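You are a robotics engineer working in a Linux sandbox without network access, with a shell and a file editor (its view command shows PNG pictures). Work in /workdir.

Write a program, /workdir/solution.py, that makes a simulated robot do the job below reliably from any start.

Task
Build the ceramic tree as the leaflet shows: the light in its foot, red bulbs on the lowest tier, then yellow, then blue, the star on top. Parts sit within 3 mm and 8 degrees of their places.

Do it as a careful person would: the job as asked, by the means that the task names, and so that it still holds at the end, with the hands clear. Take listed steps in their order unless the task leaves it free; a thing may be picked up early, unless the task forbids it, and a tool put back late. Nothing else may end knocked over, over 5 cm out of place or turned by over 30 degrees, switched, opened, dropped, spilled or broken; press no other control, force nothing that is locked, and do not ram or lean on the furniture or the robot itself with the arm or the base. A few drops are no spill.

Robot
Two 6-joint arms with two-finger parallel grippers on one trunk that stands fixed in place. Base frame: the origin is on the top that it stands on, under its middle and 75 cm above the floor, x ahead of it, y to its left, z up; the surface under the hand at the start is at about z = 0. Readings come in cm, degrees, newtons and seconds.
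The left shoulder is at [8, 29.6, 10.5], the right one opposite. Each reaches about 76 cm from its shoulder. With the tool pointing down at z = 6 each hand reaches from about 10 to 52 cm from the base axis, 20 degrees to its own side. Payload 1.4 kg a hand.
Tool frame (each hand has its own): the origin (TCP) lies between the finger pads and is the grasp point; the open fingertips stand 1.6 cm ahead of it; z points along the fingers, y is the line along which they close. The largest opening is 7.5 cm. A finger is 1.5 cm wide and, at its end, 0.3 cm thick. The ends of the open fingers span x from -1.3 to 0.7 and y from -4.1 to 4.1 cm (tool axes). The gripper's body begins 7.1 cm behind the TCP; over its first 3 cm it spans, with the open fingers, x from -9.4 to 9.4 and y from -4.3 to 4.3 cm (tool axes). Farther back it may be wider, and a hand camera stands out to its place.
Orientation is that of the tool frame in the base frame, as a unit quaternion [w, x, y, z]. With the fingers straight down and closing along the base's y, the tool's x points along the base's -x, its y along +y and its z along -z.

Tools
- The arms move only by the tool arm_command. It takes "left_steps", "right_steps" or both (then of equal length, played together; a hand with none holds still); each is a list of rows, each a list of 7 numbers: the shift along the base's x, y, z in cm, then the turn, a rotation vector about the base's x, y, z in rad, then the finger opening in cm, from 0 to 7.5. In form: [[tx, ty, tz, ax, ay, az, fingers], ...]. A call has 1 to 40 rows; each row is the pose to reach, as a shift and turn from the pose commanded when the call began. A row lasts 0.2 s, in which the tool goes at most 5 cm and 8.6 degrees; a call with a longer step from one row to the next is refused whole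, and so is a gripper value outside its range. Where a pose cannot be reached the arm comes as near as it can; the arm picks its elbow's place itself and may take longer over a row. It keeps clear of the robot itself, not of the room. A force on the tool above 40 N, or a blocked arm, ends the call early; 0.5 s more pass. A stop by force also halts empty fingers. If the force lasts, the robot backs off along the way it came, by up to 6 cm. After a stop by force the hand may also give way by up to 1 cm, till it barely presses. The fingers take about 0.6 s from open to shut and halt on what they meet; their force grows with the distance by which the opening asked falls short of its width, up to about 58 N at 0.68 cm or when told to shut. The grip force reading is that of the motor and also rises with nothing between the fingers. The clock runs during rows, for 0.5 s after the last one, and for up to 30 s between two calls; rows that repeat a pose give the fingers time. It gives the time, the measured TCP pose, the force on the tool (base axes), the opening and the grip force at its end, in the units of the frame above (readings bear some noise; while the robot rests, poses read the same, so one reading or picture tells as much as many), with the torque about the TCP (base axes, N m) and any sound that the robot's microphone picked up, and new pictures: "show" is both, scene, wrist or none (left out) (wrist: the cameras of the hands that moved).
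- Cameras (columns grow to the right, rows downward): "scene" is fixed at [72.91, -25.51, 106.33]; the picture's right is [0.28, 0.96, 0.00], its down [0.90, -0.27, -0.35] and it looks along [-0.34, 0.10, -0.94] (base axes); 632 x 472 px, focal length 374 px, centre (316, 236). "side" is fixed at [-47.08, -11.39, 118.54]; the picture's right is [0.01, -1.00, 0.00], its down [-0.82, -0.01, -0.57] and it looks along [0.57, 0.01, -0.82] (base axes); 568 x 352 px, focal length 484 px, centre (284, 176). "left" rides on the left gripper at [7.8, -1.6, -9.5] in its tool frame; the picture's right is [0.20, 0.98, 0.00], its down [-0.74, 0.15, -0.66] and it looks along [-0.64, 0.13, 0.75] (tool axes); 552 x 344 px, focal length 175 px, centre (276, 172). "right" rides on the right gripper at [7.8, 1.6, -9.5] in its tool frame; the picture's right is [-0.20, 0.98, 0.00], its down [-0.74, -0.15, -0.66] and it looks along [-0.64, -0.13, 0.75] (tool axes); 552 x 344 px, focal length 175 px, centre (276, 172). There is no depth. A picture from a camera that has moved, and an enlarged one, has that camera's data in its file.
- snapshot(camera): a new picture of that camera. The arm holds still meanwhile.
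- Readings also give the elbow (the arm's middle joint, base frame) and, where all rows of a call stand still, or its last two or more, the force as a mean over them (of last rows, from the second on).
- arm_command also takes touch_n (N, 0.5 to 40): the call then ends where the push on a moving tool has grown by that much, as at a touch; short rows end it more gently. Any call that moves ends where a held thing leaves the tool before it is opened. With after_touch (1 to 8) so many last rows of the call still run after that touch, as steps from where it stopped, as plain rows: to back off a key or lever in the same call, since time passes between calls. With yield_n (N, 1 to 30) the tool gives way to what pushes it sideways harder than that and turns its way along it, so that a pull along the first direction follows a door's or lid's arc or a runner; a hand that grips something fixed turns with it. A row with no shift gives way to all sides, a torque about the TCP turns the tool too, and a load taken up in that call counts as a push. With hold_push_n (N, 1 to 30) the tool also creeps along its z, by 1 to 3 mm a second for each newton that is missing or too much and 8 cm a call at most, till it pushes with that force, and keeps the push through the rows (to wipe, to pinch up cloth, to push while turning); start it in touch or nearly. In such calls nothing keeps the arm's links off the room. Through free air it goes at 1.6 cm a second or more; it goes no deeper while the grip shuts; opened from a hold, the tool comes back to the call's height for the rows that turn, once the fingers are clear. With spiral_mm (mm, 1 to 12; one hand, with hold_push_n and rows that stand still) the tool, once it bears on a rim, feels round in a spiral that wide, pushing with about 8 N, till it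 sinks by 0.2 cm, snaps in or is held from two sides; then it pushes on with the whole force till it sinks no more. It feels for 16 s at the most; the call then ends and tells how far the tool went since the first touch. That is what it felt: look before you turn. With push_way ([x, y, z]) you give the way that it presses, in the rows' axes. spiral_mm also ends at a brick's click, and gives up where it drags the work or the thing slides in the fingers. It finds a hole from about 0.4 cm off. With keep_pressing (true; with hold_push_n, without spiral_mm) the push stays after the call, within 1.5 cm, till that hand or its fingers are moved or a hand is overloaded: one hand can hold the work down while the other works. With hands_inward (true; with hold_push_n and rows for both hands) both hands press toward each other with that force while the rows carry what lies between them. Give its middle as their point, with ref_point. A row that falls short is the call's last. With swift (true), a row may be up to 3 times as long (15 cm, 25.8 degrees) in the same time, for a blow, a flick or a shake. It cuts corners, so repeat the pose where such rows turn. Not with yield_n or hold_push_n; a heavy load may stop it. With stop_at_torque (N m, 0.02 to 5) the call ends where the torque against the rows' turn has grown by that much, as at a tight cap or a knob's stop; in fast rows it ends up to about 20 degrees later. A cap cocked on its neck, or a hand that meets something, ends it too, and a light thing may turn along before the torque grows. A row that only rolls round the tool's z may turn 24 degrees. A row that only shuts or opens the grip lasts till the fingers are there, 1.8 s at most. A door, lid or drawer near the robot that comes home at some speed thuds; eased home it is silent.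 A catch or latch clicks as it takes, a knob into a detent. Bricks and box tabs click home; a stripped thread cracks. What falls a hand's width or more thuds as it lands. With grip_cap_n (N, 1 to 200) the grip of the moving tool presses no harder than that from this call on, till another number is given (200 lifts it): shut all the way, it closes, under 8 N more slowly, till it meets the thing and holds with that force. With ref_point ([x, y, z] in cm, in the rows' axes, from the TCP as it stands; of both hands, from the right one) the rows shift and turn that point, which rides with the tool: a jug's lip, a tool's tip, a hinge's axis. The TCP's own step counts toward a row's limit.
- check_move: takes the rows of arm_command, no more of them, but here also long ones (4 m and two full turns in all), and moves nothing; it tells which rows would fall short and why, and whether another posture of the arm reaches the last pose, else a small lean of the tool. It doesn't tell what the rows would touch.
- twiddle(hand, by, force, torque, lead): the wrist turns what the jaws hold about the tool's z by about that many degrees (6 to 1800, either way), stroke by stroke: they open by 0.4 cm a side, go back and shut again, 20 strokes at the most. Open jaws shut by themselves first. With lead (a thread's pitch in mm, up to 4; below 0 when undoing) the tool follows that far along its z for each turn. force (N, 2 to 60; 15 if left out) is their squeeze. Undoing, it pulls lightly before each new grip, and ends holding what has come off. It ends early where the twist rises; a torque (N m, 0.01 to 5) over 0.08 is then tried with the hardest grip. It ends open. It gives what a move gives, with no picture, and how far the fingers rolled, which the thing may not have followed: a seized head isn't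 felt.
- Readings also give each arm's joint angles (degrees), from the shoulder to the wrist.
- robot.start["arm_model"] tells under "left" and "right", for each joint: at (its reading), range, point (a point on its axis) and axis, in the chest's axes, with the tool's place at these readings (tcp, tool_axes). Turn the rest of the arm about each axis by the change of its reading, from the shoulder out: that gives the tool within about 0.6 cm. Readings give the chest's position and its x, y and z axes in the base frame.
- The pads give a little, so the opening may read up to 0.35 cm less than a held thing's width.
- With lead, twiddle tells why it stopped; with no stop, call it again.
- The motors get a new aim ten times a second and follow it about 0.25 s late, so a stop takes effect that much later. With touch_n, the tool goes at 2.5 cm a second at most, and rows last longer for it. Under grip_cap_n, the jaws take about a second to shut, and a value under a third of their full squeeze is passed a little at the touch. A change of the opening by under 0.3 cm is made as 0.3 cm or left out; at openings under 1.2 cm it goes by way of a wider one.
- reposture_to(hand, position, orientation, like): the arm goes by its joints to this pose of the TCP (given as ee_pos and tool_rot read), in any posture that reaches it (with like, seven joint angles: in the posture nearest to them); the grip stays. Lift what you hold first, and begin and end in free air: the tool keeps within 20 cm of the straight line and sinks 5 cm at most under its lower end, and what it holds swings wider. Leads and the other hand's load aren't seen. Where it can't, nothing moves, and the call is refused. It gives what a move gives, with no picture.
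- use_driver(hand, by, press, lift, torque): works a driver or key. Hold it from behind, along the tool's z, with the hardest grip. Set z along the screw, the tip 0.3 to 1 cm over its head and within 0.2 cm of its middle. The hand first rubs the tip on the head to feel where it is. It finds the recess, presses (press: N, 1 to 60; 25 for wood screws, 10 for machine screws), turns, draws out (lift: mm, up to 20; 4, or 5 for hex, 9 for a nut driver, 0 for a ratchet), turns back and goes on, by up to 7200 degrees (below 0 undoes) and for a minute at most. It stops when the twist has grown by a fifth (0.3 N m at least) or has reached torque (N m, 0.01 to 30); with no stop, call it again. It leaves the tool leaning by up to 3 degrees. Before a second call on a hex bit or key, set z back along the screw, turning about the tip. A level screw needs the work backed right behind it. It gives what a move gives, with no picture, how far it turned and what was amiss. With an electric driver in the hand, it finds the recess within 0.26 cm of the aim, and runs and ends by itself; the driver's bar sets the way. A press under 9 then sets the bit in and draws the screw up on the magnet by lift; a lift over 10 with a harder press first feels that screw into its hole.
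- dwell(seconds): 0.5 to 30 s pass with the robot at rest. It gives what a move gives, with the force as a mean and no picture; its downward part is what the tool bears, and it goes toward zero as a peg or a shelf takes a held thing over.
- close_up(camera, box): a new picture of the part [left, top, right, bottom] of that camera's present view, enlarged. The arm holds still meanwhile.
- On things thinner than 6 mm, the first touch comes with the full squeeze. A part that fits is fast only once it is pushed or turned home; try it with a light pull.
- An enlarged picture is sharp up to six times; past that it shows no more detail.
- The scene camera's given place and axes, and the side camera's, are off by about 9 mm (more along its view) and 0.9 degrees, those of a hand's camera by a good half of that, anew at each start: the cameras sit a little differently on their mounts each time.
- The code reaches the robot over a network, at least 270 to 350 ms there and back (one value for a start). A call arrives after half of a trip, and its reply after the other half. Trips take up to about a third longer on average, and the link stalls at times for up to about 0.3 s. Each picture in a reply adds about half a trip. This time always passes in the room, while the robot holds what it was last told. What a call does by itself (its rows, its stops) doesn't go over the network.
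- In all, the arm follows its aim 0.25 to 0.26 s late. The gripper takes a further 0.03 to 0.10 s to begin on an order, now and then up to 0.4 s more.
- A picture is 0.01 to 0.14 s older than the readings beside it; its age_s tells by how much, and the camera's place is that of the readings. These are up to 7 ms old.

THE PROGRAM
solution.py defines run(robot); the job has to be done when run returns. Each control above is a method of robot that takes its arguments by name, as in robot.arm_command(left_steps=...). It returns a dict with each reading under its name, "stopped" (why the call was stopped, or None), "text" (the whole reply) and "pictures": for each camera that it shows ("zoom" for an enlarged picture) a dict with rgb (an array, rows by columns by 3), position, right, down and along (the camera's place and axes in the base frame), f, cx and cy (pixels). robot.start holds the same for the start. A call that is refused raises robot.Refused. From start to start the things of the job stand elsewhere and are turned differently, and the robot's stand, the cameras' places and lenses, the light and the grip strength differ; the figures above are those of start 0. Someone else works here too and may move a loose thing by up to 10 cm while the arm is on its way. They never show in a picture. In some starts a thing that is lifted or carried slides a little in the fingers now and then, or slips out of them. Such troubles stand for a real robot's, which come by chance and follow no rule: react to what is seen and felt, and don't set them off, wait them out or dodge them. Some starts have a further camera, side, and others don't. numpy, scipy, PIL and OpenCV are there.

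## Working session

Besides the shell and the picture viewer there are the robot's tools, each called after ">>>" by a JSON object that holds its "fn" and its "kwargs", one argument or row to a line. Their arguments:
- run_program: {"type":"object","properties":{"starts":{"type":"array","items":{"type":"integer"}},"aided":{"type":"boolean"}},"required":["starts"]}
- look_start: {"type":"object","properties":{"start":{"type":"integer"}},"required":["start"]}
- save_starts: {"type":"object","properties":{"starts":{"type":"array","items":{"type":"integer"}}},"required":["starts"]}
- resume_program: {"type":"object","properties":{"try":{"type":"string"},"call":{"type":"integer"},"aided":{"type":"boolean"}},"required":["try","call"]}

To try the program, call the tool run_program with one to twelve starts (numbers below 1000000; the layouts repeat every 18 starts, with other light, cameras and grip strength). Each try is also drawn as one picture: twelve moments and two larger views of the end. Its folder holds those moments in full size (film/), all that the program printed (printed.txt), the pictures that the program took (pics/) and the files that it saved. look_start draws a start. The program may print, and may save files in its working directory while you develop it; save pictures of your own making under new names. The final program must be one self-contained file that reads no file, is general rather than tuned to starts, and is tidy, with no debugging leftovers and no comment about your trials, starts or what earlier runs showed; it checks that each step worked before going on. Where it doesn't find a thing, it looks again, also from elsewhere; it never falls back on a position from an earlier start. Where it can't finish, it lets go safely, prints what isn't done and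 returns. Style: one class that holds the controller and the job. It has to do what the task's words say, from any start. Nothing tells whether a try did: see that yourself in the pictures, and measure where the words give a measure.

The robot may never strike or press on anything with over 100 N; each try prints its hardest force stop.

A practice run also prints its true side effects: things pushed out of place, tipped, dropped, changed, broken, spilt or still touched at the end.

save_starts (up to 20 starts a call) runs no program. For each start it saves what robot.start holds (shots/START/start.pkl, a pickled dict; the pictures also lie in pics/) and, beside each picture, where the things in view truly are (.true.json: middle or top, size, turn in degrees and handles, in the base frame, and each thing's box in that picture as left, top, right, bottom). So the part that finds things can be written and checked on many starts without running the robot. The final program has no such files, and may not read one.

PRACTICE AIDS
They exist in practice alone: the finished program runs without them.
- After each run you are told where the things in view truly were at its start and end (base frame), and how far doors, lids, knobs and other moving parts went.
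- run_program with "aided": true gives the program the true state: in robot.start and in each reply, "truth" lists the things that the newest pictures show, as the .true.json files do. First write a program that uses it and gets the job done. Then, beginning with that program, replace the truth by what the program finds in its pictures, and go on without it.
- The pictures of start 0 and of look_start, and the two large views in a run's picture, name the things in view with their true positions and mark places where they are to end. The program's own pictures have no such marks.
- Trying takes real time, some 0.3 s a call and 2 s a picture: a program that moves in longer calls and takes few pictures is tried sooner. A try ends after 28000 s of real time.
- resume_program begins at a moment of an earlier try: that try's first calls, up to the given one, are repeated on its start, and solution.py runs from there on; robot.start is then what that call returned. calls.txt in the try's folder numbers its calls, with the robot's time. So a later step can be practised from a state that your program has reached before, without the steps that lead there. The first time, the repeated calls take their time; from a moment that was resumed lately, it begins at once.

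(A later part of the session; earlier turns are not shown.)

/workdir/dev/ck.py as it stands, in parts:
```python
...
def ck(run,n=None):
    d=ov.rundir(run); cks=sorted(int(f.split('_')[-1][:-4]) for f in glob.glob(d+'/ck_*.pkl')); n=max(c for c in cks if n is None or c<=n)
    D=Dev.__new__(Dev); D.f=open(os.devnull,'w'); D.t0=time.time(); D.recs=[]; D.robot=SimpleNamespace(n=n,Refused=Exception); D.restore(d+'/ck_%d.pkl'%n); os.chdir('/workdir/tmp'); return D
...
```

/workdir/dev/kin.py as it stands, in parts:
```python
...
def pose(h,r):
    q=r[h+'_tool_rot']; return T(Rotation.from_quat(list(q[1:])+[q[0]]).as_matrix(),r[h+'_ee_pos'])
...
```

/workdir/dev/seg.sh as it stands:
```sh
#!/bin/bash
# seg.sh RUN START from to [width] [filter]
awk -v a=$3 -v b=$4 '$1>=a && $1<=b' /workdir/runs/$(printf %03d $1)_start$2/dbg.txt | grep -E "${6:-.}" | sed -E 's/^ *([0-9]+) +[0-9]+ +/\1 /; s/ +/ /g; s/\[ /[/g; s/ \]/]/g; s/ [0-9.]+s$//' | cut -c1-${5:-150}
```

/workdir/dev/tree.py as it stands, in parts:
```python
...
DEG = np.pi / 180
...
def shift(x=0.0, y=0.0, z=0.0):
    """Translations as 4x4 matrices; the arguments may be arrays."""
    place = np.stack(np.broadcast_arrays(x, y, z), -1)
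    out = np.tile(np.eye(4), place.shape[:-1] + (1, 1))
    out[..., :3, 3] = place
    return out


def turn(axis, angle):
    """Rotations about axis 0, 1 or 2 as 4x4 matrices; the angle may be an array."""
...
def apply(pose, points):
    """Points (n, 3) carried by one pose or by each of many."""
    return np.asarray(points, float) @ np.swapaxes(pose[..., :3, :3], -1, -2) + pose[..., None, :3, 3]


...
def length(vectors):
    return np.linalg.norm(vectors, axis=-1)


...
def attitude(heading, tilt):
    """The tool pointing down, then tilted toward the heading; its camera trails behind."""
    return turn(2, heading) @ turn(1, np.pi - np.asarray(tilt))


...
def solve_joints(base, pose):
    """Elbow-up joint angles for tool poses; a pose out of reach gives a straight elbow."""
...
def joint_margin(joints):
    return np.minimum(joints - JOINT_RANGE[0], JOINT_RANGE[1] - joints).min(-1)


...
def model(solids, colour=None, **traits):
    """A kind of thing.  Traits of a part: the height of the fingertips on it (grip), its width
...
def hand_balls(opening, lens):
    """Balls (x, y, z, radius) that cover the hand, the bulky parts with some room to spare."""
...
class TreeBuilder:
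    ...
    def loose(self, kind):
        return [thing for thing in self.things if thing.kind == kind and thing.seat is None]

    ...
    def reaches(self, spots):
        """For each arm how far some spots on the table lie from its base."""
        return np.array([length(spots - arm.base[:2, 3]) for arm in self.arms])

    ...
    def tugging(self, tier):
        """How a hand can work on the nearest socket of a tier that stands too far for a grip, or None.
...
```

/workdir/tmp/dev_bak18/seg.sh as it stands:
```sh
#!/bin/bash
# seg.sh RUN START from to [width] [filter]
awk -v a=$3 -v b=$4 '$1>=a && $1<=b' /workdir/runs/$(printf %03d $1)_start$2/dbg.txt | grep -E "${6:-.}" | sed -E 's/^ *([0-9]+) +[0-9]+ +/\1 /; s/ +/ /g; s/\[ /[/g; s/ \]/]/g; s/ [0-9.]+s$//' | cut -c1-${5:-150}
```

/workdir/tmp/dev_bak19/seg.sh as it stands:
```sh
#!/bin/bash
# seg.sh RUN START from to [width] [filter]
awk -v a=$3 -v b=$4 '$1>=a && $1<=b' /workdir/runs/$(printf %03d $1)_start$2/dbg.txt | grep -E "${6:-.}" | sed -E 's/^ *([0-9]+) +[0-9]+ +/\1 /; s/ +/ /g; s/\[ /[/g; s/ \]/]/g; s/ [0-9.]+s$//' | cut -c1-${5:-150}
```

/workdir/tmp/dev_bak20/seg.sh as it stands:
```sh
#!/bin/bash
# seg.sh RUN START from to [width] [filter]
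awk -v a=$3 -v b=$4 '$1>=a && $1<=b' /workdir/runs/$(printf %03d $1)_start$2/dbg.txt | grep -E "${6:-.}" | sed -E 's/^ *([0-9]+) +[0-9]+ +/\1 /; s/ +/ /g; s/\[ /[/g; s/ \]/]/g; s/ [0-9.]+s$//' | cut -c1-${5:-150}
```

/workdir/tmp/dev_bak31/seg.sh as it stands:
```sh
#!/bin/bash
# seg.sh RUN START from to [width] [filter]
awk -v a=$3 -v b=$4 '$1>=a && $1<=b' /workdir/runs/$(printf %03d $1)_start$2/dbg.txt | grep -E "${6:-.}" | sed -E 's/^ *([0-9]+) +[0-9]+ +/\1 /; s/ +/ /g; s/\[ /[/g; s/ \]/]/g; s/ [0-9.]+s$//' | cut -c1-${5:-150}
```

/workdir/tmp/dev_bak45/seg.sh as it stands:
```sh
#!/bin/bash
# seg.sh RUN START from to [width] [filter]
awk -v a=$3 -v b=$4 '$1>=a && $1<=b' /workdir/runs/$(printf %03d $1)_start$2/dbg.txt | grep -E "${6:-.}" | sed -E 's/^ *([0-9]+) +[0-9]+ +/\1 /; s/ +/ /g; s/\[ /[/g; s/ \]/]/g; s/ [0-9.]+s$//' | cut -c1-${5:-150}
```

View /workdir/tmp/m.png

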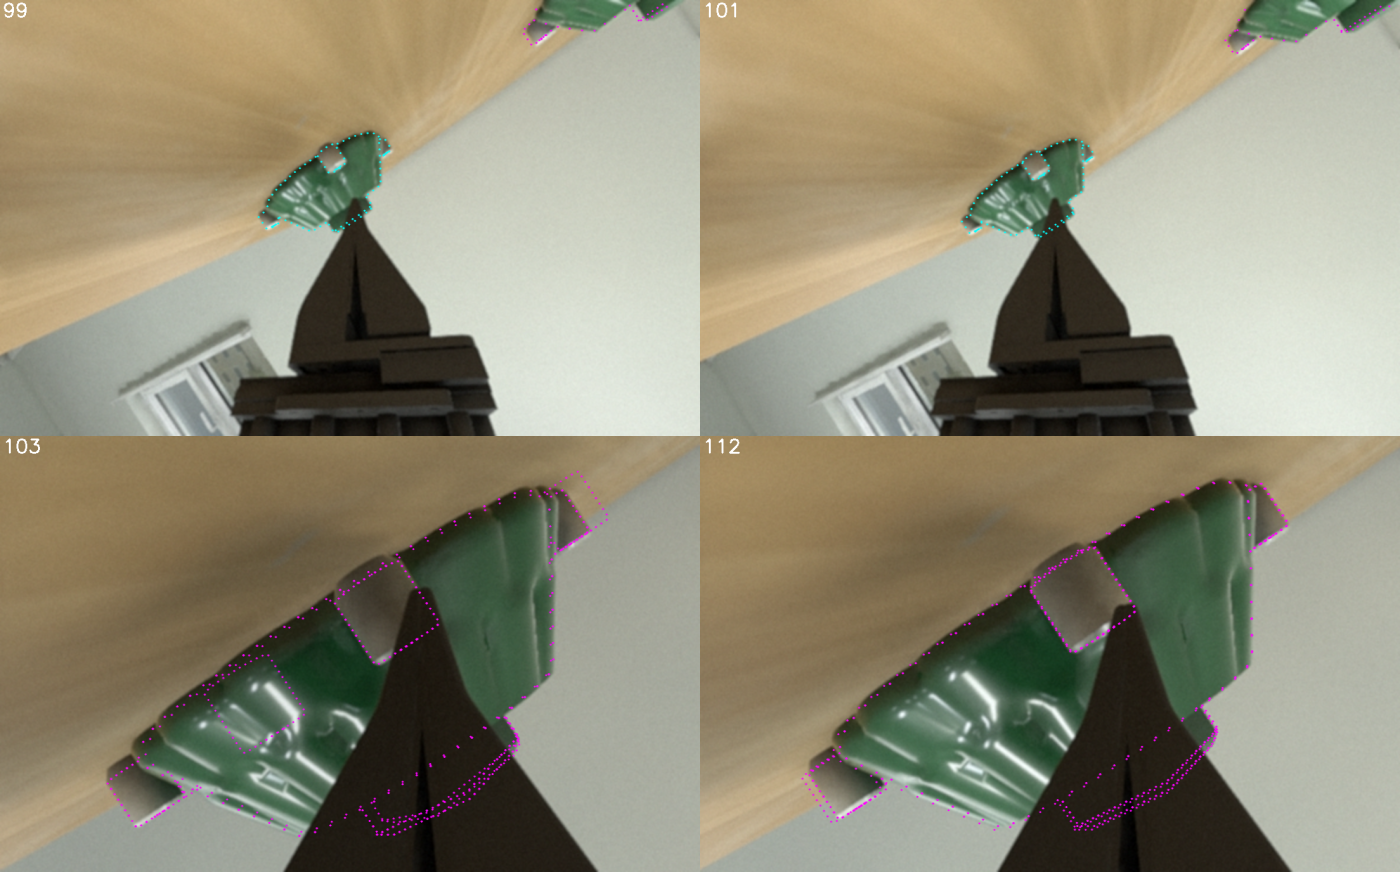

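```bash
cd /workdir; export OMP_NUM_THREADS=1; python3 dev/fitview.py 46:131 "large tier" 103 112; sed -n '/^def fit_outline/,/^def square_turn/p' dev/p1_geom.py; sed -n '/^def outline/,/^def fit_outline/p' dev/p1_geom.py
```

```text
103 large tier share 0.30 now 0.33 146 weak 89 scale 32 shift [-0.06 -0.16  0.01 -0.15 -0.21  0.13]
112 large tier share 0.42 now 0.45 163 weak 81 scale 32 shift [-0.04  0.14  0.14 -0.1  -0.03 -0.06]
def fit_outline(picture, pose, expected, spread, solids, scene):
    """Refines a pose on the picture's edges, held by a prior (expected pose, covariance).

    Gives the pose, the picture's information matrix on it, the share of the outline that
    met an edge and the number of outline points; None where too little of it is in view.
    """
    image = cv2.GaussianBlur(picture['rgb'].astype(np.float32), (0, 0), 0.6)
    for width in (0.3, 0.18, 0.1, 0.06):
        edge = outline(picture, pose, solids, scene)
        if len(edge.points) < 10:
            return None
        noise = np.hypot(0.35, edge.blur * edge.scale)
        reach = 1.0 + np.hypot(width, 2 * edge.blur) * edge.scale
        offsets, height = find_edges(image, edge, reach)
        rates, start = edge_rates(picture, pose, edge), twist_of(inverse(expected) @ pose)
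        step = np.zeros(6)
        for tolerance in (reach / 2, reach / 4 + noise, 1.5 * noise, 1.5 * noise):
            weight = np.clip(height / 20, 0, 1) / noise ** 2 / (1 + ((offsets - rates @ step) / tolerance) ** 2) ** 2
            information = 0.25 * (rates.T * weight) @ rates
            pull = 0.25 * (rates.T * weight) @ (offsets + rates @ start)
            step = spread @ np.linalg.solve(np.eye(6) + information @ spread, pull) - start
        pose = pose @ motion(step)
    met = (abs(offsets - rates @ step) < 2.5 * noise) & (height > 10)
    return SimpleNamespace(pose=pose, information=information, count=len(met),
                           share=np.average(met, weights=np.where(edge.unsigned, 0.4, 1.0)))
def outline(picture, pose, solids, scene):
    """The visible outline of painted solids at a pose; pose and scene are in the camera's frame."""
    rows = []
    for number, piece in enumerate(solids):
        corners = apply(pose, piece.corners)
        if piece.paint is None or corners[:, 2].min() < 1:
            continue
        pixels = project(picture, corners)
        first = cv2.convexHull(pixels.astype(np.float32), returnPoints=False)[:, 0]
        second = np.roll(first, -1)
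        sides = pixels[second] - pixels[first]
        run = np.r_[0, np.cumsum(length(sides))]
        count = int(np.clip(run[-1] / 5, 8, 70))
        along = (np.arange(count) + 0.5) * run[-1] / count
        k = np.searchsorted(run, along) - 1
        share = (along - run[k]) / (run[k + 1] - run[k])
        point = piece.corners[first[k]] + share[:, None] * (piece.corners[second[k]] - piece.corners[first[k]])
        normal = sides[k, ::-1] * (1, -1) / length(sides[k])[:, None]
        lever = point[:, :2] if piece.axis is None else np.tile(piece.axis, (count, 1))
        rows.append(np.c_[point, normal, np.full(count, number), lever])
    rows = np.vstack(rows) if rows else np.empty((0, 8))
    paint = np.array([piece.paint for piece in solids], object)[rows[:, 5].astype(int)]
    points = apply(pose, rows[:, :3])
    pixels = project(picture, points)
    beside = pixels + rows[:, 3:5] * np.maximum(1.0, 0.06 * picture['f'] / points[:, 2:])
    depth, behind = cast(np.zeros(3), unproject(picture, beside), scene + [(pose, solids)])
    free = depth - length(points) > np.where(behind == 'finger', 1.0, -0.25)
    keep = in_frame(picture, pixels, 3) & free & ((behind != paint) | (paint == 'crease'))
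    unsigned = (paint == 'crease') | ((paint == 'white') & np.equal(behind, None))
    # Blue glaze mirrors the table; before a tier it shows best by not being green.
    mirroring = np.outer((paint == 'blue') & (behind == 'green'), PAINTS['green'])[keep]
    rows, paint = rows[keep], paint[keep]
    return SimpleNamespace(points=rows[:, :3], normals=rows[:, 3:5], levers=rows[:, 6:], pixels=pixels[keep],
                           paint=paint, scale=picture['f'] / points[keep, 2], unsigned=unsigned[keep],
                           blur=np.array([piece.blur for piece in solids])[rows[:, 5].astype(int)],
                           weights=np.array([PAINTS[p] for p in paint]).reshape(-1, 3) - mirroring / 2)


def find_edges(image, edge, reach):
    """For each outline point the offset in pixels of the best step along its normal, and its height."""
    steps = np.arange(-np.ceil(reach.max()) - 2, np.ceil(reach.max()) + 2.1, 0.5)
    along = edge.normals[:, ::-1] * (1, -1)
    places = edge.pixels[:, None] + edge.normals[:, None] * steps[:, None]
    colours = sum(sample(image, places + side * along[:, None]) for side in (-1, 0, 1)) / 3
    profile = np.einsum('nkc,nc->nk', colours, edge.weights)
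    fall = profile[:, :-4] - profile[:, 4:]
    fall[edge.unsigned] = abs(fall[edge.unsigned])
    steps = steps[2:-2]
    peak = (fall[:, 1:-1] >= fall[:, :-2]) & (fall[:, 1:-1] >= fall[:, 2:])
    best = (np.sqrt(np.maximum(fall[:, 1:-1], 0)) * peak
            * np.exp(-0.7 * (steps[1:-1] / reach[:, None]) ** 2)).argmax(1) + 1
    before, height, after = (fall[np.arange(len(best)), best + k] for k in (-1, 0, 1))
    fine = np.clip(0.5 * (before - after) / np.minimum(before - 2 * height + after, -1e-6), -0.5, 0.5)
    return steps[best] + 0.5 * fine + [SHEEN.get(paint, 0) for paint in edge.paint], height


def edge_rates(picture, pose, edge, directions=None):
    """Pixels by which each outline point moves along its normal per unit twist of the body."""
    directions = edge.normals if directions is None else np.tile(directions, (len(edge.points), 1))
    points = apply(pose, edge.points)
    pull = np.c_[directions, -(directions * points[:, :2]).sum(1) / points[:, 2]] * edge.scale[:, None]
    pull = pull @ pose[:3, :3]
    spin = edge.levers[:, 0] * pull[:, 1] - edge.levers[:, 1] * pull[:, 0]
    return np.c_[np.cross(edge.points, pull)[:, :2], spin, pull]


def sweep_outline(picture, pose, spread, solids, scene, planes):
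    """Tries poses on a grid within the spread (a covariance); gives the best and its score.

    planes keeps the smoothed colour planes of the picture from one call to the next.
    """
    edge = outline(picture, pose, solids, scene)
    if len(edge.points) < 10:
        return pose, 0.0
    values, vectors = np.linalg.eigh(spread)
    root = vectors * np.sqrt(np.maximum(values, 0))
    flow = np.stack([edge_rates(picture, pose, edge, way) @ root for way in np.eye(2)], 1)
    values, vectors = np.linalg.eigh(np.einsum('nia,nib->ab', flow, flow) / len(flow))
    root, flow, sigma = root @ vectors, flow @ vectors, np.sqrt(np.maximum(values, 1e-9))
    finest = 1.4 ** np.round(np.log(max(1.0, 0.13 * edge.scale.mean())) / np.log(1.4))
    centre, limits = np.zeros(6), np.where(sigma > 0.1 * sigma[-1], 3.6 * sigma, 0)
    while True:
        step = finest
        while np.prod(2 * np.floor(limits / step) + 1) > 5000:
            step *= 1.4
        counts = (limits / step).astype(int)
        grid = centre + (np.indices(2 * counts + 1).reshape(6, -1).T - counts) * step / sigma
        grid = grid[(grid ** 2).sum(1) < max(14, centre @ centre + 1)]
        total, count = np.zeros(len(grid)), 6.0
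        for paint in set(edge.paint):
            if (paint, step) not in planes:
                plane = picture['rgb'].astype(np.float32) @ np.float32(PAINTS[paint])
                planes[paint, step] = cv2.GaussianBlur(plane, (0, 0), 0.6 * step)
            some = np.flatnonzero(edge.paint == paint)
            some = some[::1 + len(some) // 60]
            places = edge.pixels[some, None] + np.swapaxes(flow[some] @ grid.T, 1, 2)
            inner, outer = (sample(planes[paint, step], places + side * step * edge.normals[some, None])
                            for side in (-1.4, 1.4))
            total += np.tanh(np.where(edge.unsigned[some, None], abs(inner - outer), inner - outer) / 50).sum(0)
            count += len(some)
        score = total / count - 0.01 * (grid ** 2).sum(1)
        centre, limits = grid[score.argmax()], np.minimum(limits, 1.2 * step)
        if step == finest:
            return pose @ motion(root @ centre), score.max()


def fit_outline(picture, pose, expected, spread, solids, scene):
```

View /workdir/tmp/m.png

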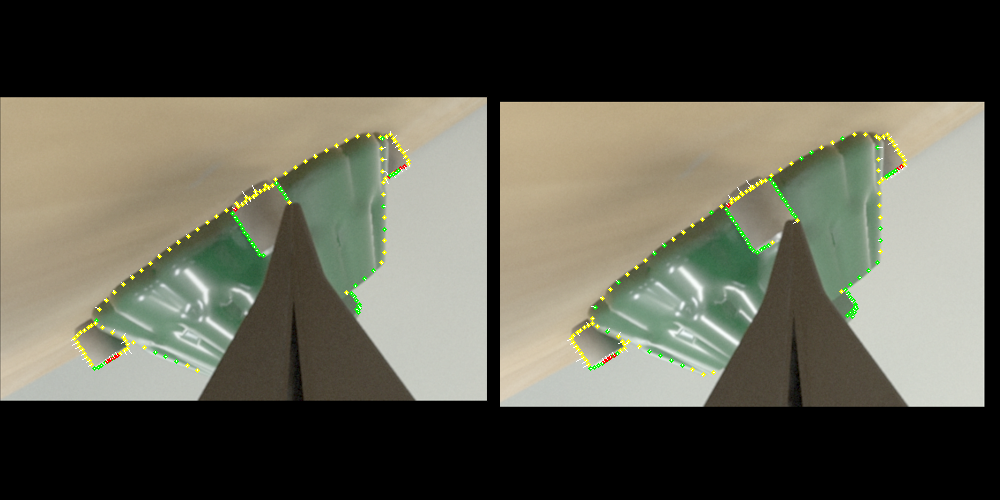

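```bash
cd /workdir; bash dev/seg.sh 46 113 100 530 170 "PLAN|MISHAP|grip" | head -90
```

```text
108 PLAN tug large tier [79.3 -15.67 0.] 0.0 [-0.86 -8.17 -0.] cost -11.8
118 grip -> 0.0 40.3
128 PLAN tug large tier [80.03 -18.38 -0.] 2.4 [-11.68 -1.88 -0.] cost -10.5
134 MISHAP advance RuntimeError the right hand has lost sight of its work
135 PLAN tug large tier [80.03 -18.35 -0.] 2.4 [-11.7 -1.89 -0.] cost -10.5
145 MISHAP advance RuntimeError the right hand has lost sight of its work
146 PLAN tug large tier [80.09 -18.66 -0.01] 2.4 [-11.7 -1.84 -0.] cost -10.5
156 grip -> 1.59 26.8
167 PLAN large tier [70.1 -19.2 -0.] right tilt 60 cost 15.0 -> foot 0 [32. -23.9 4.]
176 grip -> 3.56 33.1
194 MISHAP advance RuntimeError the right hand has lost sight of its work
195 PLAN large tier [32. -23.8 9.9] right tilt 99 cost 16.0 -> table None [60. 4. 0.]
202 PLAN large tier [60.2 4.1 -0.] left tilt 52 cost 7.0 -> foot 0 [32. -23.9 4.]
215 grip -> 3.56 32.9
224 MISHAP advance RuntimeError the left hand has lost sight of its work
225 PLAN large tier [32. -24.1 10.] left tilt 99 cost 13.0 -> table None [60. 8. 0.]
232 PLAN large tier [60.1 8. 0.] left tilt 52 cost 7.7 -> foot 0 [31.9 -24. 4.]
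245 grip -> 3.59 33.3
260 MISHAP advance RuntimeError the left hand has lost sight of its work
261 PLAN large tier [32.1 -23.6 10.5] left tilt 99 cost 13.0 -> table None [60. 8. 0.]
270 PLAN large tier [60.1 7.9 0.] left tilt 52 cost 9.6 -> foot 0 [31.9 -24. 4.]
277 grip -> 3.56 32.5
294 PLAN red bulb [29.6 -9. -0.] right tilt 7 cost 2.8 -> large tier 1 [36.9 -18.8 4.7]
302 grip -> 1.08 25.8
318 PLAN red bulb [20.8 -7.9 -0.] right tilt 7 cost 2.9 -> large tier 0 [37. -28.9 4.7]
327 grip -> 1.08 26.0
339 PLAN red bulb [32.3 -13.9 -0.] right tilt 7 cost 3.2 -> large tier 3 [26.9 -29.2 4.7]
347 grip -> 1.05 24.6
359 PLAN red bulb [42.1 9.7 0.] left tilt 30 cost 4.9 -> large tier 2 [26.6 -19. 4.7]
366 MISHAP advance RuntimeError the left hand has lost sight of its work
367 PLAN red bulb [42.1 9.7 -0.] right tilt 38 cost 6.3 -> large tier 2 [26.6 -19. 4.7]
376 grip -> 1.08 25.1
390 PLAN tug medium tier [79.88 11.25 -0.] 0.0 [-2.91 -4.74 -0.] cost -10.8
399 grip -> 0.0 0.1
407 PLAN tug medium tier [79.48 9.9 -0.] 2.4 [-13.85 3.79 -0.] cost -1.8
415 grip -> 0.11 0.1
422 PLAN tug medium tier [80.05 9.4 -0.] 2.4 [-14.5 4.03 -0.] cost -1.6
430 grip -> 0.08 0.0
437 PLAN tug medium tier [80.64 9.03 -0.] 2.4 [-15.14 4.25 -0.] cost 0.8
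445 grip -> 0.0 26.2
452 PLAN tug medium tier [81.62 8.42 -0.] 2.4 [-16.18 4.62 -0.] cost 5.7
464 grip -> 0.0 42.5
471 PLAN tug medium tier [82.15 8.03 -0.] 2.4 [-13.41 3.87 -0.] cost 9.3
484 MISHAP advance RuntimeError the left arm was stopped: stopped in row 5 (left hand): the force on the tool passed its limit at 40 N (the readings are from after the st
485 PLAN tug medium tier [82.1 7.99 0.] 2.4 [-13.38 3.87 -0.] cost 11.1
501 grip -> 0.0 29.8
508 PLAN tug medium tier [82.46 7.58 -0.] 2.4 [-10.29 3.01 -0.] cost 11.8
516 grip -> 0.0 16.7
523 MISHAP advance LookupError no medium tier can be brought to its place
525 MISHAP advance LookupError no medium tier can be brought to its place
527 MISHAP advance LookupError no medium tier can be brought to its place
```

```bash
cd /workdir; export OMP_NUM_THREADS=1; bash dev/seg.sh 46 113 390 432 200; python3 dev/ov.py 46:113 3 560 409 411 413 424 426 428
```

```text
390 pic right f699 red:1.00/0 large:0.63/1 foot:0.64/0 red:1.00/1 blue:1.00/0 yellow:1.00/0
390 REL released [-0.01 -0.04 0.02] tilt [-0.55 -0.06] yaw -0.0 sd [0.11 0.04 0.09] host [31.86 -23.93 4.] ht 0.1
390 PLAN tug medium tier [79.88 11.25 -0.] 0.0 [-2.91 -4.74 -0.] cost -10.8
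391 route right [26.4 -46.5 40.] [-39. -25. 75. 65. 1. 0.] miss [0.2 0.11 -0.45]
392 route left [72.3 18.5 5.2] [-10. 55. 64. 0. -9. -42.] miss [-0.15 0.06 0.16]
393 pic left f174 medium:0.64/1
394 route left [72.6 18.6 5.3] [-9. 55. 64. -1. -9. -42.] miss [0.16 0.12 0.22]
395 pic left f174 medium:0.64/0
396 slide [1.56 -0.55 -2.73] miss [-0.06 -0.19 0.05] F [-3. 0. -0.] w 0.0
397 pic left f307 medium:0.67/1
398 tug [2.18 -0.36 -0.49] miss [0.14 -0.05 0.28] F [-0. 0. -0.] w 0.0
399 grip -> 0.0 0.1
400 slide [-2.91 -4.74 -0.] miss [0.94 1.14 0.7] F [3. 0. 2.] w 0.0
401 release -> 0.0 [0.03 0.16 -0.05]
402 slide [-0. 0. 6.] miss [-0.08 -0. -1.4] F [1. 0. -0.] w 0.0
403 pic left f174
403 SEARCH medium tier
404 pic left f174
405 route left [31.1 30.3 41.7] [2. -23. 71. 67. 2. -0.] miss [0.25 0.16 0.84]
406 pic scene f1026 large:0.88/1 !foot:0.55/0 small:0.83/0 tip:0.90/0 star:0.85/0 yellow:0.93/0 yellow:1.00/0 yellow:1.00/0 red:0.75/0 red:0.75/0 red:0.76/0 blue:1.00/0 blue:0.88/0 blue:0.88/0 blue:1.
407 pic scene f1026 small:0.83/0 tip:0.90/0 yellow:1.00/0 yellow:1.00/0 blue:1.00/0 board:1.00/0 medium:0.88/0 0.3s +medium[79.5 9.9 -0.]
407 PLAN tug medium tier [79.48 9.9 -0.] 2.4 [-13.85 3.79 -0.] cost -1.8
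408 route left [71. 14.9 5.7] [-9. 56. 62. 1. 13. -23.] miss [-0.06 0.06 0.55]
409 pic left f174 medium:0.74/1
410 route left [71.1 14.7 5.2] [-9. 56. 61. 2. 12. -24.] miss [0.04 -0.07 0.09]
411 pic left f174 medium:0.72/1
412 slide [1.73 -0.35 -2.57] miss [-0.02 -0.04 0.02] F [-3. 0. -0.] w 2.4
413 SWAY 0.26 deg 0.06 cm
413 pic left f510 !medium:0.55/1 !medium:0.48/0 medium:0.55/1
414 tug [2.15 -0.44 -1.43] miss [0.15 -0.17 1.19] F [-4. 1. 2.] w 2.4
415 grip -> 0.11 0.1
416 release -> 2.4 [-0.02 0.03 0.04]
417 slide [-0. 0. 2.5] miss [-0.14 0.01 -0.76] F [-2. 0. 1.] w 2.4
418 pic left f174
418 SEARCH medium tier
419 pic left f174
420 route left [30.9 30.1 40.9] [-0. -25. 75. 65. -0. -0.] miss [0.03 0.03 0.07]
421 pic scene f1026 large:0.93/0 !foot:0.60/0 small:0.83/0 tip:0.90/0 star:0.85/0 yellow:0.93/0 yellow:1.00/0 yellow:1.00/0 red:0.75/0 red:0.75/0 red:0.76/0 blue:1.00/0 blue:0.88/0 blue:0.94/0 blue:1.
422 pic scene f1026 small:0.83/0 tip:0.93/0 yellow:1.00/0 yellow:1.00/0 blue:1.00/0 board:1.00/0 medium:0.90/0 0.2s +medium[80. 9.4 -0.]
422 PLAN tug medium tier [80.05 9.4 -0.] 2.4 [-14.5 4.03 -0.] cost -1.6
423 route left [71.5 13.8 5.5] [-11. 56. 61. 2. 5. -28.] miss [0.07 -0.21 0.36]
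424 pic left f174 medium:0.73/0
425 route left [71.2 13.9 4.7] [-11. 56. 62. 0. 4. -28.] miss [-0.15 -0.12 -0.45]
426 pic left f174 medium:0.73/1
427 slide [1.91 -0.29 -2.] miss [0.11 -0.03 0.3] F [-4. 1. 0.] w 2.4
428 pic left f485 !medium:0.60/0 !medium:0.60/0 medium:0.60/0
429 tug [2. -0.54 -1.75] miss [0.22 -0.01 1.28] F [-5. 2. 1.] w 2.4
430 grip -> 0.08 0.0
431 release -> 2.38 [-0.08 0.11 -0.09]
432 slide [0. -0. 4.] miss [-0.06 0. -0.03] F [-2. 0. 0.] w 2.38
```

View /workdir/tmp/m.png

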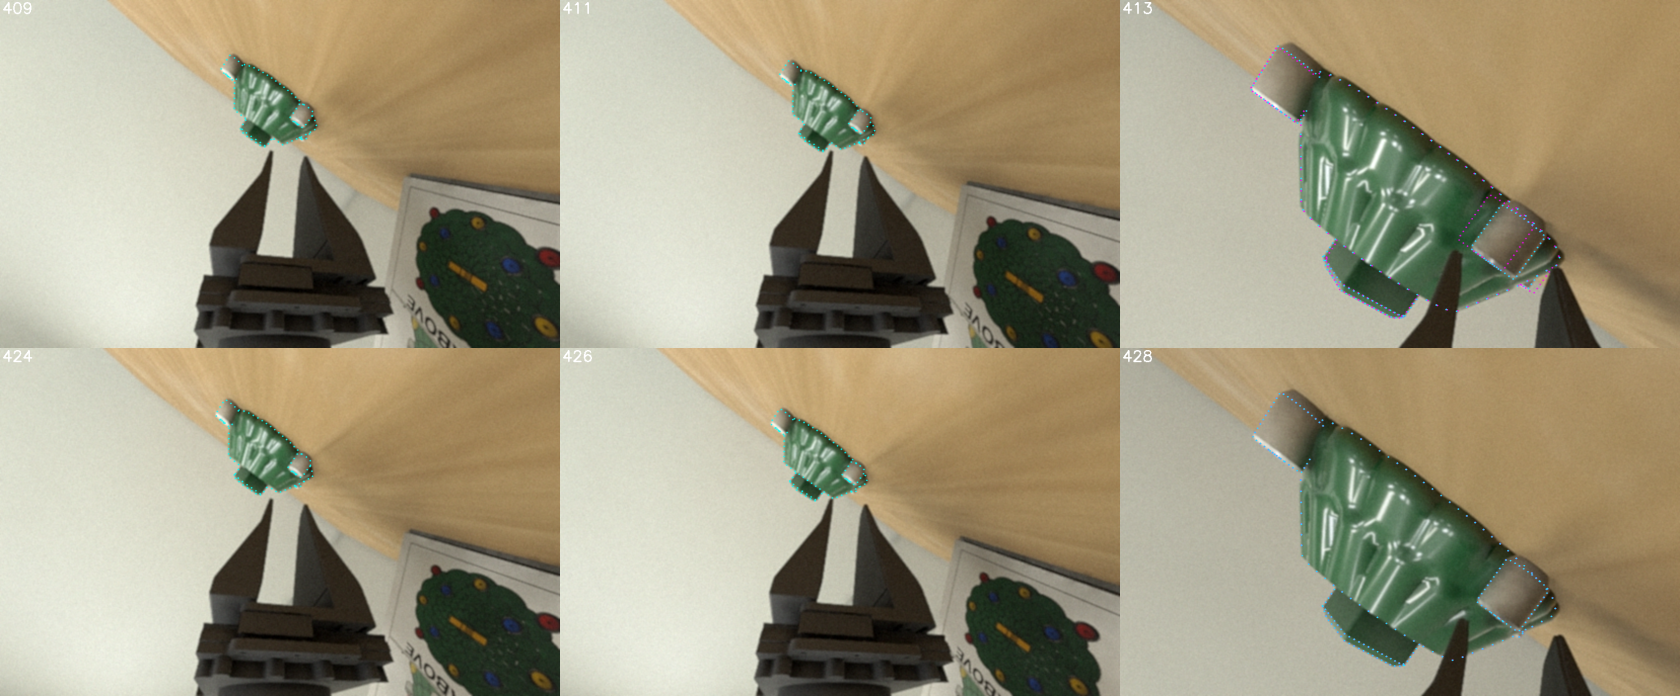

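```bash
cd /workdir; export OMP_NUM_THREADS=1; cat dev/ck.py; grep -n "HANDY_REACH\|^TILTS\|^JOINT_\|^MOST_GIVE\|^UPPER_ARM\|^LEG\|^PATIENCE" dev/p*.py | head; sed -n '/^def attitude/,/^def [b-z]/p' dev/p1_geom.py | head -20; sed -n '/^def links/,/^def spaced/p' dev/p1_geom.py; cat tmp/body.py; cat dev/exp.sh; ls runs/046_start113 | head -40
```

```text
import sys; sys.path[:0]=['/workdir/dev','/workdir']
from harness import *
import ov,glob
def ck(run,n=None):
    d=ov.rundir(run); cks=sorted(int(f.split('_')[-1][:-4]) for f in glob.glob(d+'/ck_*.pkl')); n=max(c for c in cks if n is None or c<=n)
    D=Dev.__new__(Dev); D.f=open(os.devnull,'w'); D.t0=time.time(); D.recs=[]; D.robot=SimpleNamespace(n=n,Refused=Exception); D.restore(d+'/ck_%d.pkl'%n); os.chdir('/workdir/tmp'); return D
def names(D,arm): return ['table','own0','own1']+[t.kind for t in D.things if t is not arm.held]+['keepout','plinth','o0','o1','o2','o3','ohand']
dev/p1_geom.py:88:UPPER_ARM, FOREARM, FOREARM_RISE, WRIST = 26.4, 24.5, 6.0, 7.4
dev/p1_geom.py:90:JOINT_RANGE = np.array([[-145, -60, 27, -88, -88, -118], [145, 118, 160, 88, 88, 118]]) * DEG
dev/p1_geom.py:91:JOINT_AXES = ((2, 1), (1, 1), (1, 1), (1, 1), (2, -1), (0, 1))
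dev/p1_geom.py:92:JOINT_LAG = np.array([0.2, 0.38, 0.46, 0.32, 0.27, 0.26]) * DEG
dev/p3_filter.py:6:LEG = 6.0
dev/p3_filter.py:7:HANDY_REACH = 62.0
dev/p3_filter.py:8:PATIENCE = 36
dev/p3_filter.py:10:TILTS = np.arange(-90, 91, 7.5) * DEG
dev/p3_filter.py:11:JOINT_OFFSET = np.array([1.2, 1.5, 1.5, 3.0, 1.5, 3.0]) * DEG
dev/p3_filter.py:12:JOINT_PLAY, DRIFT = 0.12 * DEG, 0.06 * DEG
def attitude(heading, tilt):
    """The tool pointing down, then tilted toward the heading; its camera trails behind."""
    return turn(2, heading) @ turn(1, np.pi - np.asarray(tilt))


# ---------------------------------------------------------------- arm kinematics

UPPER_ARM, FOREARM, FOREARM_RISE, WRIST = 26.4, 24.5, 6.0, 7.4
SHOULDER, FLANGE = (2.0, 0.0, 10.5), (16.63, 0.0, -4.4)
JOINT_RANGE = np.array([[-145, -60, 27, -88, -88, -118], [145, 118, 160, 88, 88, 118]]) * DEG
JOINT_AXES = ((2, 1), (1, 1), (1, 1), (1, 1), (2, -1), (0, 1))
JOINT_LAG = np.array([0.2, 0.38, 0.46, 0.32, 0.27, 0.26]) * DEG
STIFFNESS, MOST_GIVE = np.array([8000, 8000, 8000, 1000, 1000, 1000]), 7 * DEG


def links(base, joints):
def links(base, joints):
    """Frames of the six joints and of the tool, shaped (..., 7, 4, 4)."""
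    steps = (base, shift(*SHOULDER), shift(z=UPPER_ARM) @ turn(1, -np.pi / 2),
             shift(FOREARM, 0, FOREARM_RISE), shift(WRIST), shift())
    frames, frame = [], np.eye(4)
    for k, (step, (axis, sign)) in enumerate(zip(steps, JOINT_AXES)):
        frame = frame @ step @ turn(axis, sign * joints[..., k])
        frames.append(frame)
    frames.append(frame @ shift(*FLANGE) @ turn(1, np.pi / 2))
    return np.stack(frames, -3)


def tool_pose(base, joints):
    return links(base, joints)[..., 6, :, :]


def solve_joints(base, pose):
    """Elbow-up joint angles for tool poses; a pose out of reach gives a straight elbow."""
    flange = inverse(base) @ pose @ turn(1, -np.pi / 2) @ inverse(shift(*FLANGE))
    centre = flange[..., :3, 3]
    swing = np.arctan2(centre[..., 1], centre[..., 0])
    local = turn(2, -swing) @ flange
    side = -np.arcsin(np.clip(local[..., 1, 0], -1, 1))
    pitch = np.arctan2(-local[..., 2, 0], local[..., 0, 0])
    rest = turn(2, side) @ turn(1, -pitch) @ local
    out = length(centre[..., :2]) - WRIST * np.cos(pitch) - SHOULDER[0]
    up = centre[..., 2] + WRIST * np.sin(pitch) - SHOULDER[2]
    span, lower = np.hypot(out, up), np.hypot(FOREARM, FOREARM_RISE)

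    def corner(a, b, opposite):
        return np.arccos(np.clip((a * a + b * b - opposite * opposite) / (2 * a * b), -1, 1))

    shoulder = np.arctan2(out, up) - corner(UPPER_ARM, span, lower)
    elbow = np.pi - corner(UPPER_ARM, lower, span) + np.arctan2(FOREARM_RISE, FOREARM)
    wrist = wrap(pitch - shoulder - elbow + np.pi / 2)
    return np.stack([swing, shoulder, elbow, wrist, side, np.arctan2(rest[..., 2, 1], rest[..., 1, 1])], -1)


def give(base, joints, weight):
    """The angles by which the joints' commands have to lead for the arm to bear a weight in newtons."""
    frames = links(base, joints)
    levers = [sign * np.cross(frames[..., k, :3, axis], frames[..., 6, :3, 3] - frames[..., k, :3, 3])[..., 2]
              for k, (axis, sign) in enumerate(JOINT_AXES)]
    return weight * np.stack(levers, -1) / STIFFNESS


def joint_margin(joints):
    return np.minimum(joints - JOINT_RANGE[0], JOINT_RANGE[1] - joints).min(-1)


def spaced(base, path, step, angle):
def body(D):
    for kind in ('large tier','medium tier'):
        for k in range(4):
            D.search(kind); t=D.loose(kind)[0]; l=D.tugging(t); D.log('AT',kind,t.pose[:3,3],'yaw %.0f'%(yaw_of(t.pose)/DEG),D.reaches(t.pose[:2,3]))
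            if not l or D.reaches(t.pose[:2,3]).min()<67: break
            if D.attempt(D.tug,l): D.recover()
#!/bin/bash
# exp.sh RUN START CK : stub that resumes from a checkpoint and runs body() of tmp/body.py
cd /workdir && bash dev/build.sh && { echo "import sys; sys.path[:0]=['/workdir/dev','/workdir/tmp']"; echo "from harness import *"; cat tmp/body.py; echo "def run(robot): session(robot,body,'/workdir/runs/$(printf %03d $1)_start$2/ck_$3.pkl')"; } > solution.py
calls.txt
ck_108.pkl
ck_122.pkl
ck_128.pkl
ck_135.pkl
ck_146.pkl
ck_161.pkl
ck_167.pkl
ck_195.pkl
ck_202.pkl
ck_225.pkl
ck_232.pkl
ck_261.pkl
ck_270.pkl
ck_294.pkl
ck_318.pkl
ck_339.pkl
ck_34.pkl
ck_359.pkl
ck_367.pkl
ck_390.pkl
ck_403.pkl
ck_407.pkl
ck_418.pkl
ck_422.pkl
ck_433.pkl
ck_437.pkl
ck_448.pkl
ck_452.pkl
ck_467.pkl
ck_471.pkl
ck_485.pkl
ck_504.pkl
ck_508.pkl
ck_519.pkl
ck_523.pkl
ck_525.pkl
ck_527.pkl
ck_66.pkl
ck_89.pkl
```

```bash
cd /workdir; export OMP_NUM_THREADS=1; cat > tmp/t1.py <<'E'
import sys; sys.path[:0]=['/workdir/dev']
from ck import *
import tree as T
for n in (390,407,422,437,452):
    D=ck('46:113',n); t=D.loose('medium tier')[0]; l=D.tugging(t); arm=l.arm
    away=l.away; left=np.cross(Z,away)
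    s=min(t.model.sockets@t.pose[:3,:3].T,key=lambda s:s@away)
    P=t.pose@l.hold
    print(n,'reach',D.reaches(t.pose[:2,3]).round(1),'aside deg %.0f'%(np.arcsin(s@left/length(s))/DEG),'tilt %.0f'%(np.arccos(-P[2,2])/DEG),'y axis',P[:3,1].round(2),'head %.0f'%((np.arctan2(P[1,2],P[0,2])-np.arctan2(away[1],away[0]))/DEG),'cam z %.1f'%apply(P,[arm.camera.pose[:3,3]])[0,2], (solve_joints(arm.base,P)/DEG).round(0))
# max reach of fingertip
arm=D.arms[0]
print(arm.base[:3,3],arm.camera.pose[:3,3])
for z in (0.8,1.2,1.8,4.0,4.5,5.2):
  for roll in (0,15,30,45):
    best=None
    for tilt in np.arange(30,91,1.5):
        r=np.arange(60,82,0.1)
        poses=shift(arm.base[0,3]+r,arm.base[1,3],z)@attitude(0,tilt*DEG)@turn(2,-roll*DEG)@shift(-0.74,0,-1.21)
        q=solve_joints(arm.base,poses); ok=joint_margin(q)>1.5*DEG
        balls=T.hand_balls(2.4,arm.camera.pose[:3,3]); c=apply(poses[0],balls[:,:3])[:,2]-balls[:,3]
        if c[30:].min()<-0.4 or not ok.any(): continue
        if best is None or r[ok].max()>best[0]: best=(r[ok].max(),tilt)
    print(z,roll,np.round(best,1))
E
python3 tmp/t1.py
```

```text
390 reach [76.4 83.9] aside deg 35 tilt 62 y axis [-0.29  0.79 -0.54] head 15 cam z 2.1 [-10.  71.  41.   7.  -9. -43.]
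407 reach [76.4 82.9] aside deg 21 tilt 63 y axis [ 0.12  0.89 -0.44] head -8 cam z 1.4 [ -9.  73.  35.  11.  12. -24.]
422 reach [77.  83.1] aside deg 18 tilt 63 y axis [ 0.01  0.9  -0.44] head 0 cam z 1.4 [-11.  73.  36.   9.   4. -28.]
437 reach [77.7 83.5] aside deg 16 tilt 63 y axis [-0.11  0.89 -0.44] head 7 cam z 1.4 [-13.  75.  33.  11.  -4. -33.]
452 reach [78.8 84.1] aside deg 14 tilt 66 y axis [-0.03  0.83 -0.55] head -0 cam z 1.5 [-12.  78.  29.   9.   4. -36.]
[ 5.82 30.05 -0.2 ] [ 8.17 -2.28 -9.87]
0.8 0 [70.1 55.5]
0.8 15 [70.7 57. ]
0.8 30 [73.1 63. ]
0.8 45 [75.1 69. ]
1.2 0 [70.6 57. ]
1.2 15 [71.2 58.5]
1.2 30 [73.5 64.5]
1.2 45 [75.4 70.5]
1.8 0 [71.  58.5]
1.8 15 [72.2 61.5]
1.8 30 [73.8 66. ]
1.8 45 [76.  73.5]
4.0 0 [73.2 66. ]
4.0 15 [74.2 69. ]
4.0 30 [76. 75.]
4.0 45 [77.4 82.5]
4.5 0 [74.1 69. ]
4.5 15 [75. 72.]
4.5 30 [76.2 76.5]
4.5 45 [77.6 84. ]
5.2 0 [74.4 70.5]
5.2 15 [75.3 73.5]
5.2 30 [76.8 79.5]
5.2 45 [77.9 87. ]
```

```bash
cd /workdir; ls tmp | head -80; grep -n -i -A28 "def tug\|def drag" tmp/dev_bak31/p*.py | cut -d- -f3- | head -90; ls runs | sed -n '/^03[2-9]\|^04[0-4]/p' | tr '\n' ' '
```

```text
R.pkl
__pycache__
a.png
a.txt
all.txt
b.png
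b.txt
ba.pkl
body.py
dbg.txt
desc.py
dev_bak15
dev_bak17
dev_bak18
dev_bak19
dev_bak20
dev_bak31
dev_bak45
drag.py
f5435
f5436
f6301
f6383
feas_17_0.pkl
feas_17_1.pkl
feas_17_13.pkl
feas_17_2.pkl
feas_17_3.pkl
feas_17_4.pkl
feas_17_5.pkl
feas_17_6.pkl
feas_17_8.pkl
feas_17_9.pkl
feet.pkl
h1.py
h2.py
h3.py
h4.py
k1.py
k2.py
k3.py
k4.py
k5.py
k6.py
k7.py
k8.py
lay.png
m.png
m0.png
m1.png
m2.png
mast.pkl
o.txt
rep_15_11.pkl
rep_15_11.txt
rep_15_14.pkl
rep_15_14.txt
rep_15_7.pkl
rep_15_7.txt
rexp_0.txt
rexp_1.txt
rexp_13.txt
rexp_2.txt
rexp_3.txt
rexp_4.txt
rexp_5.txt
rexp_6.txt
rexp_8.txt
rexp_9.txt
rows.pkl
samples_15_11.pkl
samples_15_14.pkl
samples_15_7.pkl
slips.py
t1.py
t2.py
t3.py
t4.py
tmp/dev_bak31/p8_hands.py:53:    def tug(self, tier):
        """Pulls in a tier that stands too far for a grip: a rolled hand, its camera off the table, pinches a socket."""
        arm = self.arms[self.reaches(tier.pose[:2, 3]).argmin()]
        heading = np.arctan2(*(tier.pose - arm.base)[1::-1, 3])
        away = turn(2, heading)[:3, 0]
        swings, tilts, rolls = np.mgrid[-30:31:7.5, 45:66:2.5, -45:46:7.5].reshape(3, -1) * DEG
        holds = attitude(heading + swings, tilts) @ turn(2, rolls) @ shift(-FINGER[0, 1], 0, -FINGER[0, 0])
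        for _ in range(2):
            poses = shift(*apply(tier.pose, tier.model.sockets).T[:2], 1.2)[:, None] @ holds
            cost = self.strain(arm, poses, 2.4, room=-0.15) + 12 * rolls ** 2
            cost[joint_margin(solve_joints(arm.base, shift(*0.4 * away) @ poses)) < 3 * DEG] = np.inf
            for pulled in (TUG / 2, TUG):
                left = np.isfinite(cost)
                cost[left] += self.strain(arm, shift(*-pulled * away) @ poses[left], 2.4, room=-0.15)
            if not np.isfinite(cost.min()):
                raise LookupError(f'the {tier.kind} is out of reach')
            hold = inverse(tier.pose) @ poses.reshape(-1, 4, 4)[cost.argmin()]
            self.travel(arm, shift(*3 * (Z - away)) @ tier.pose @ hold, 2.4)
            self.look(arm, [tier])
        self.steer(arm, self.slide, lambda: shift(*0.5 * Z - 1.5 * away) @ tier.pose @ hold,
                   lambda: self.look(arm, [tier], self.outline_points(tier), 1.2), 0.2)
        self.follow(arm, solve_joints(arm.base, shift(*np.outer(away, np.arange(-1.5, 0.4, 0.3))) @ shift(z=-1.8)
                                      @ tier.pose @ hold), free=False)
        self.grip(arm, 20)
        self.attempt(self.slide, arm, shift(*0.8 * Z - TUG * away) @ arm.pose, 0.8, False)
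        self.release(arm, 2.4)
        self.lift(arm, 6)
        self.lose(tier)
        self.look(arm, [])
032_start77 033_start79 033_start81 033_start82 033_start84 033_start85 033_start86 033_start87 033_start88 033_start89 033_start90 033_start95 033_start96 034_start96 035_start96 036_start96 037_start96 038_start77 039_start96 040_start96 041_start96 042_start77 043_start96 044_start77 
```

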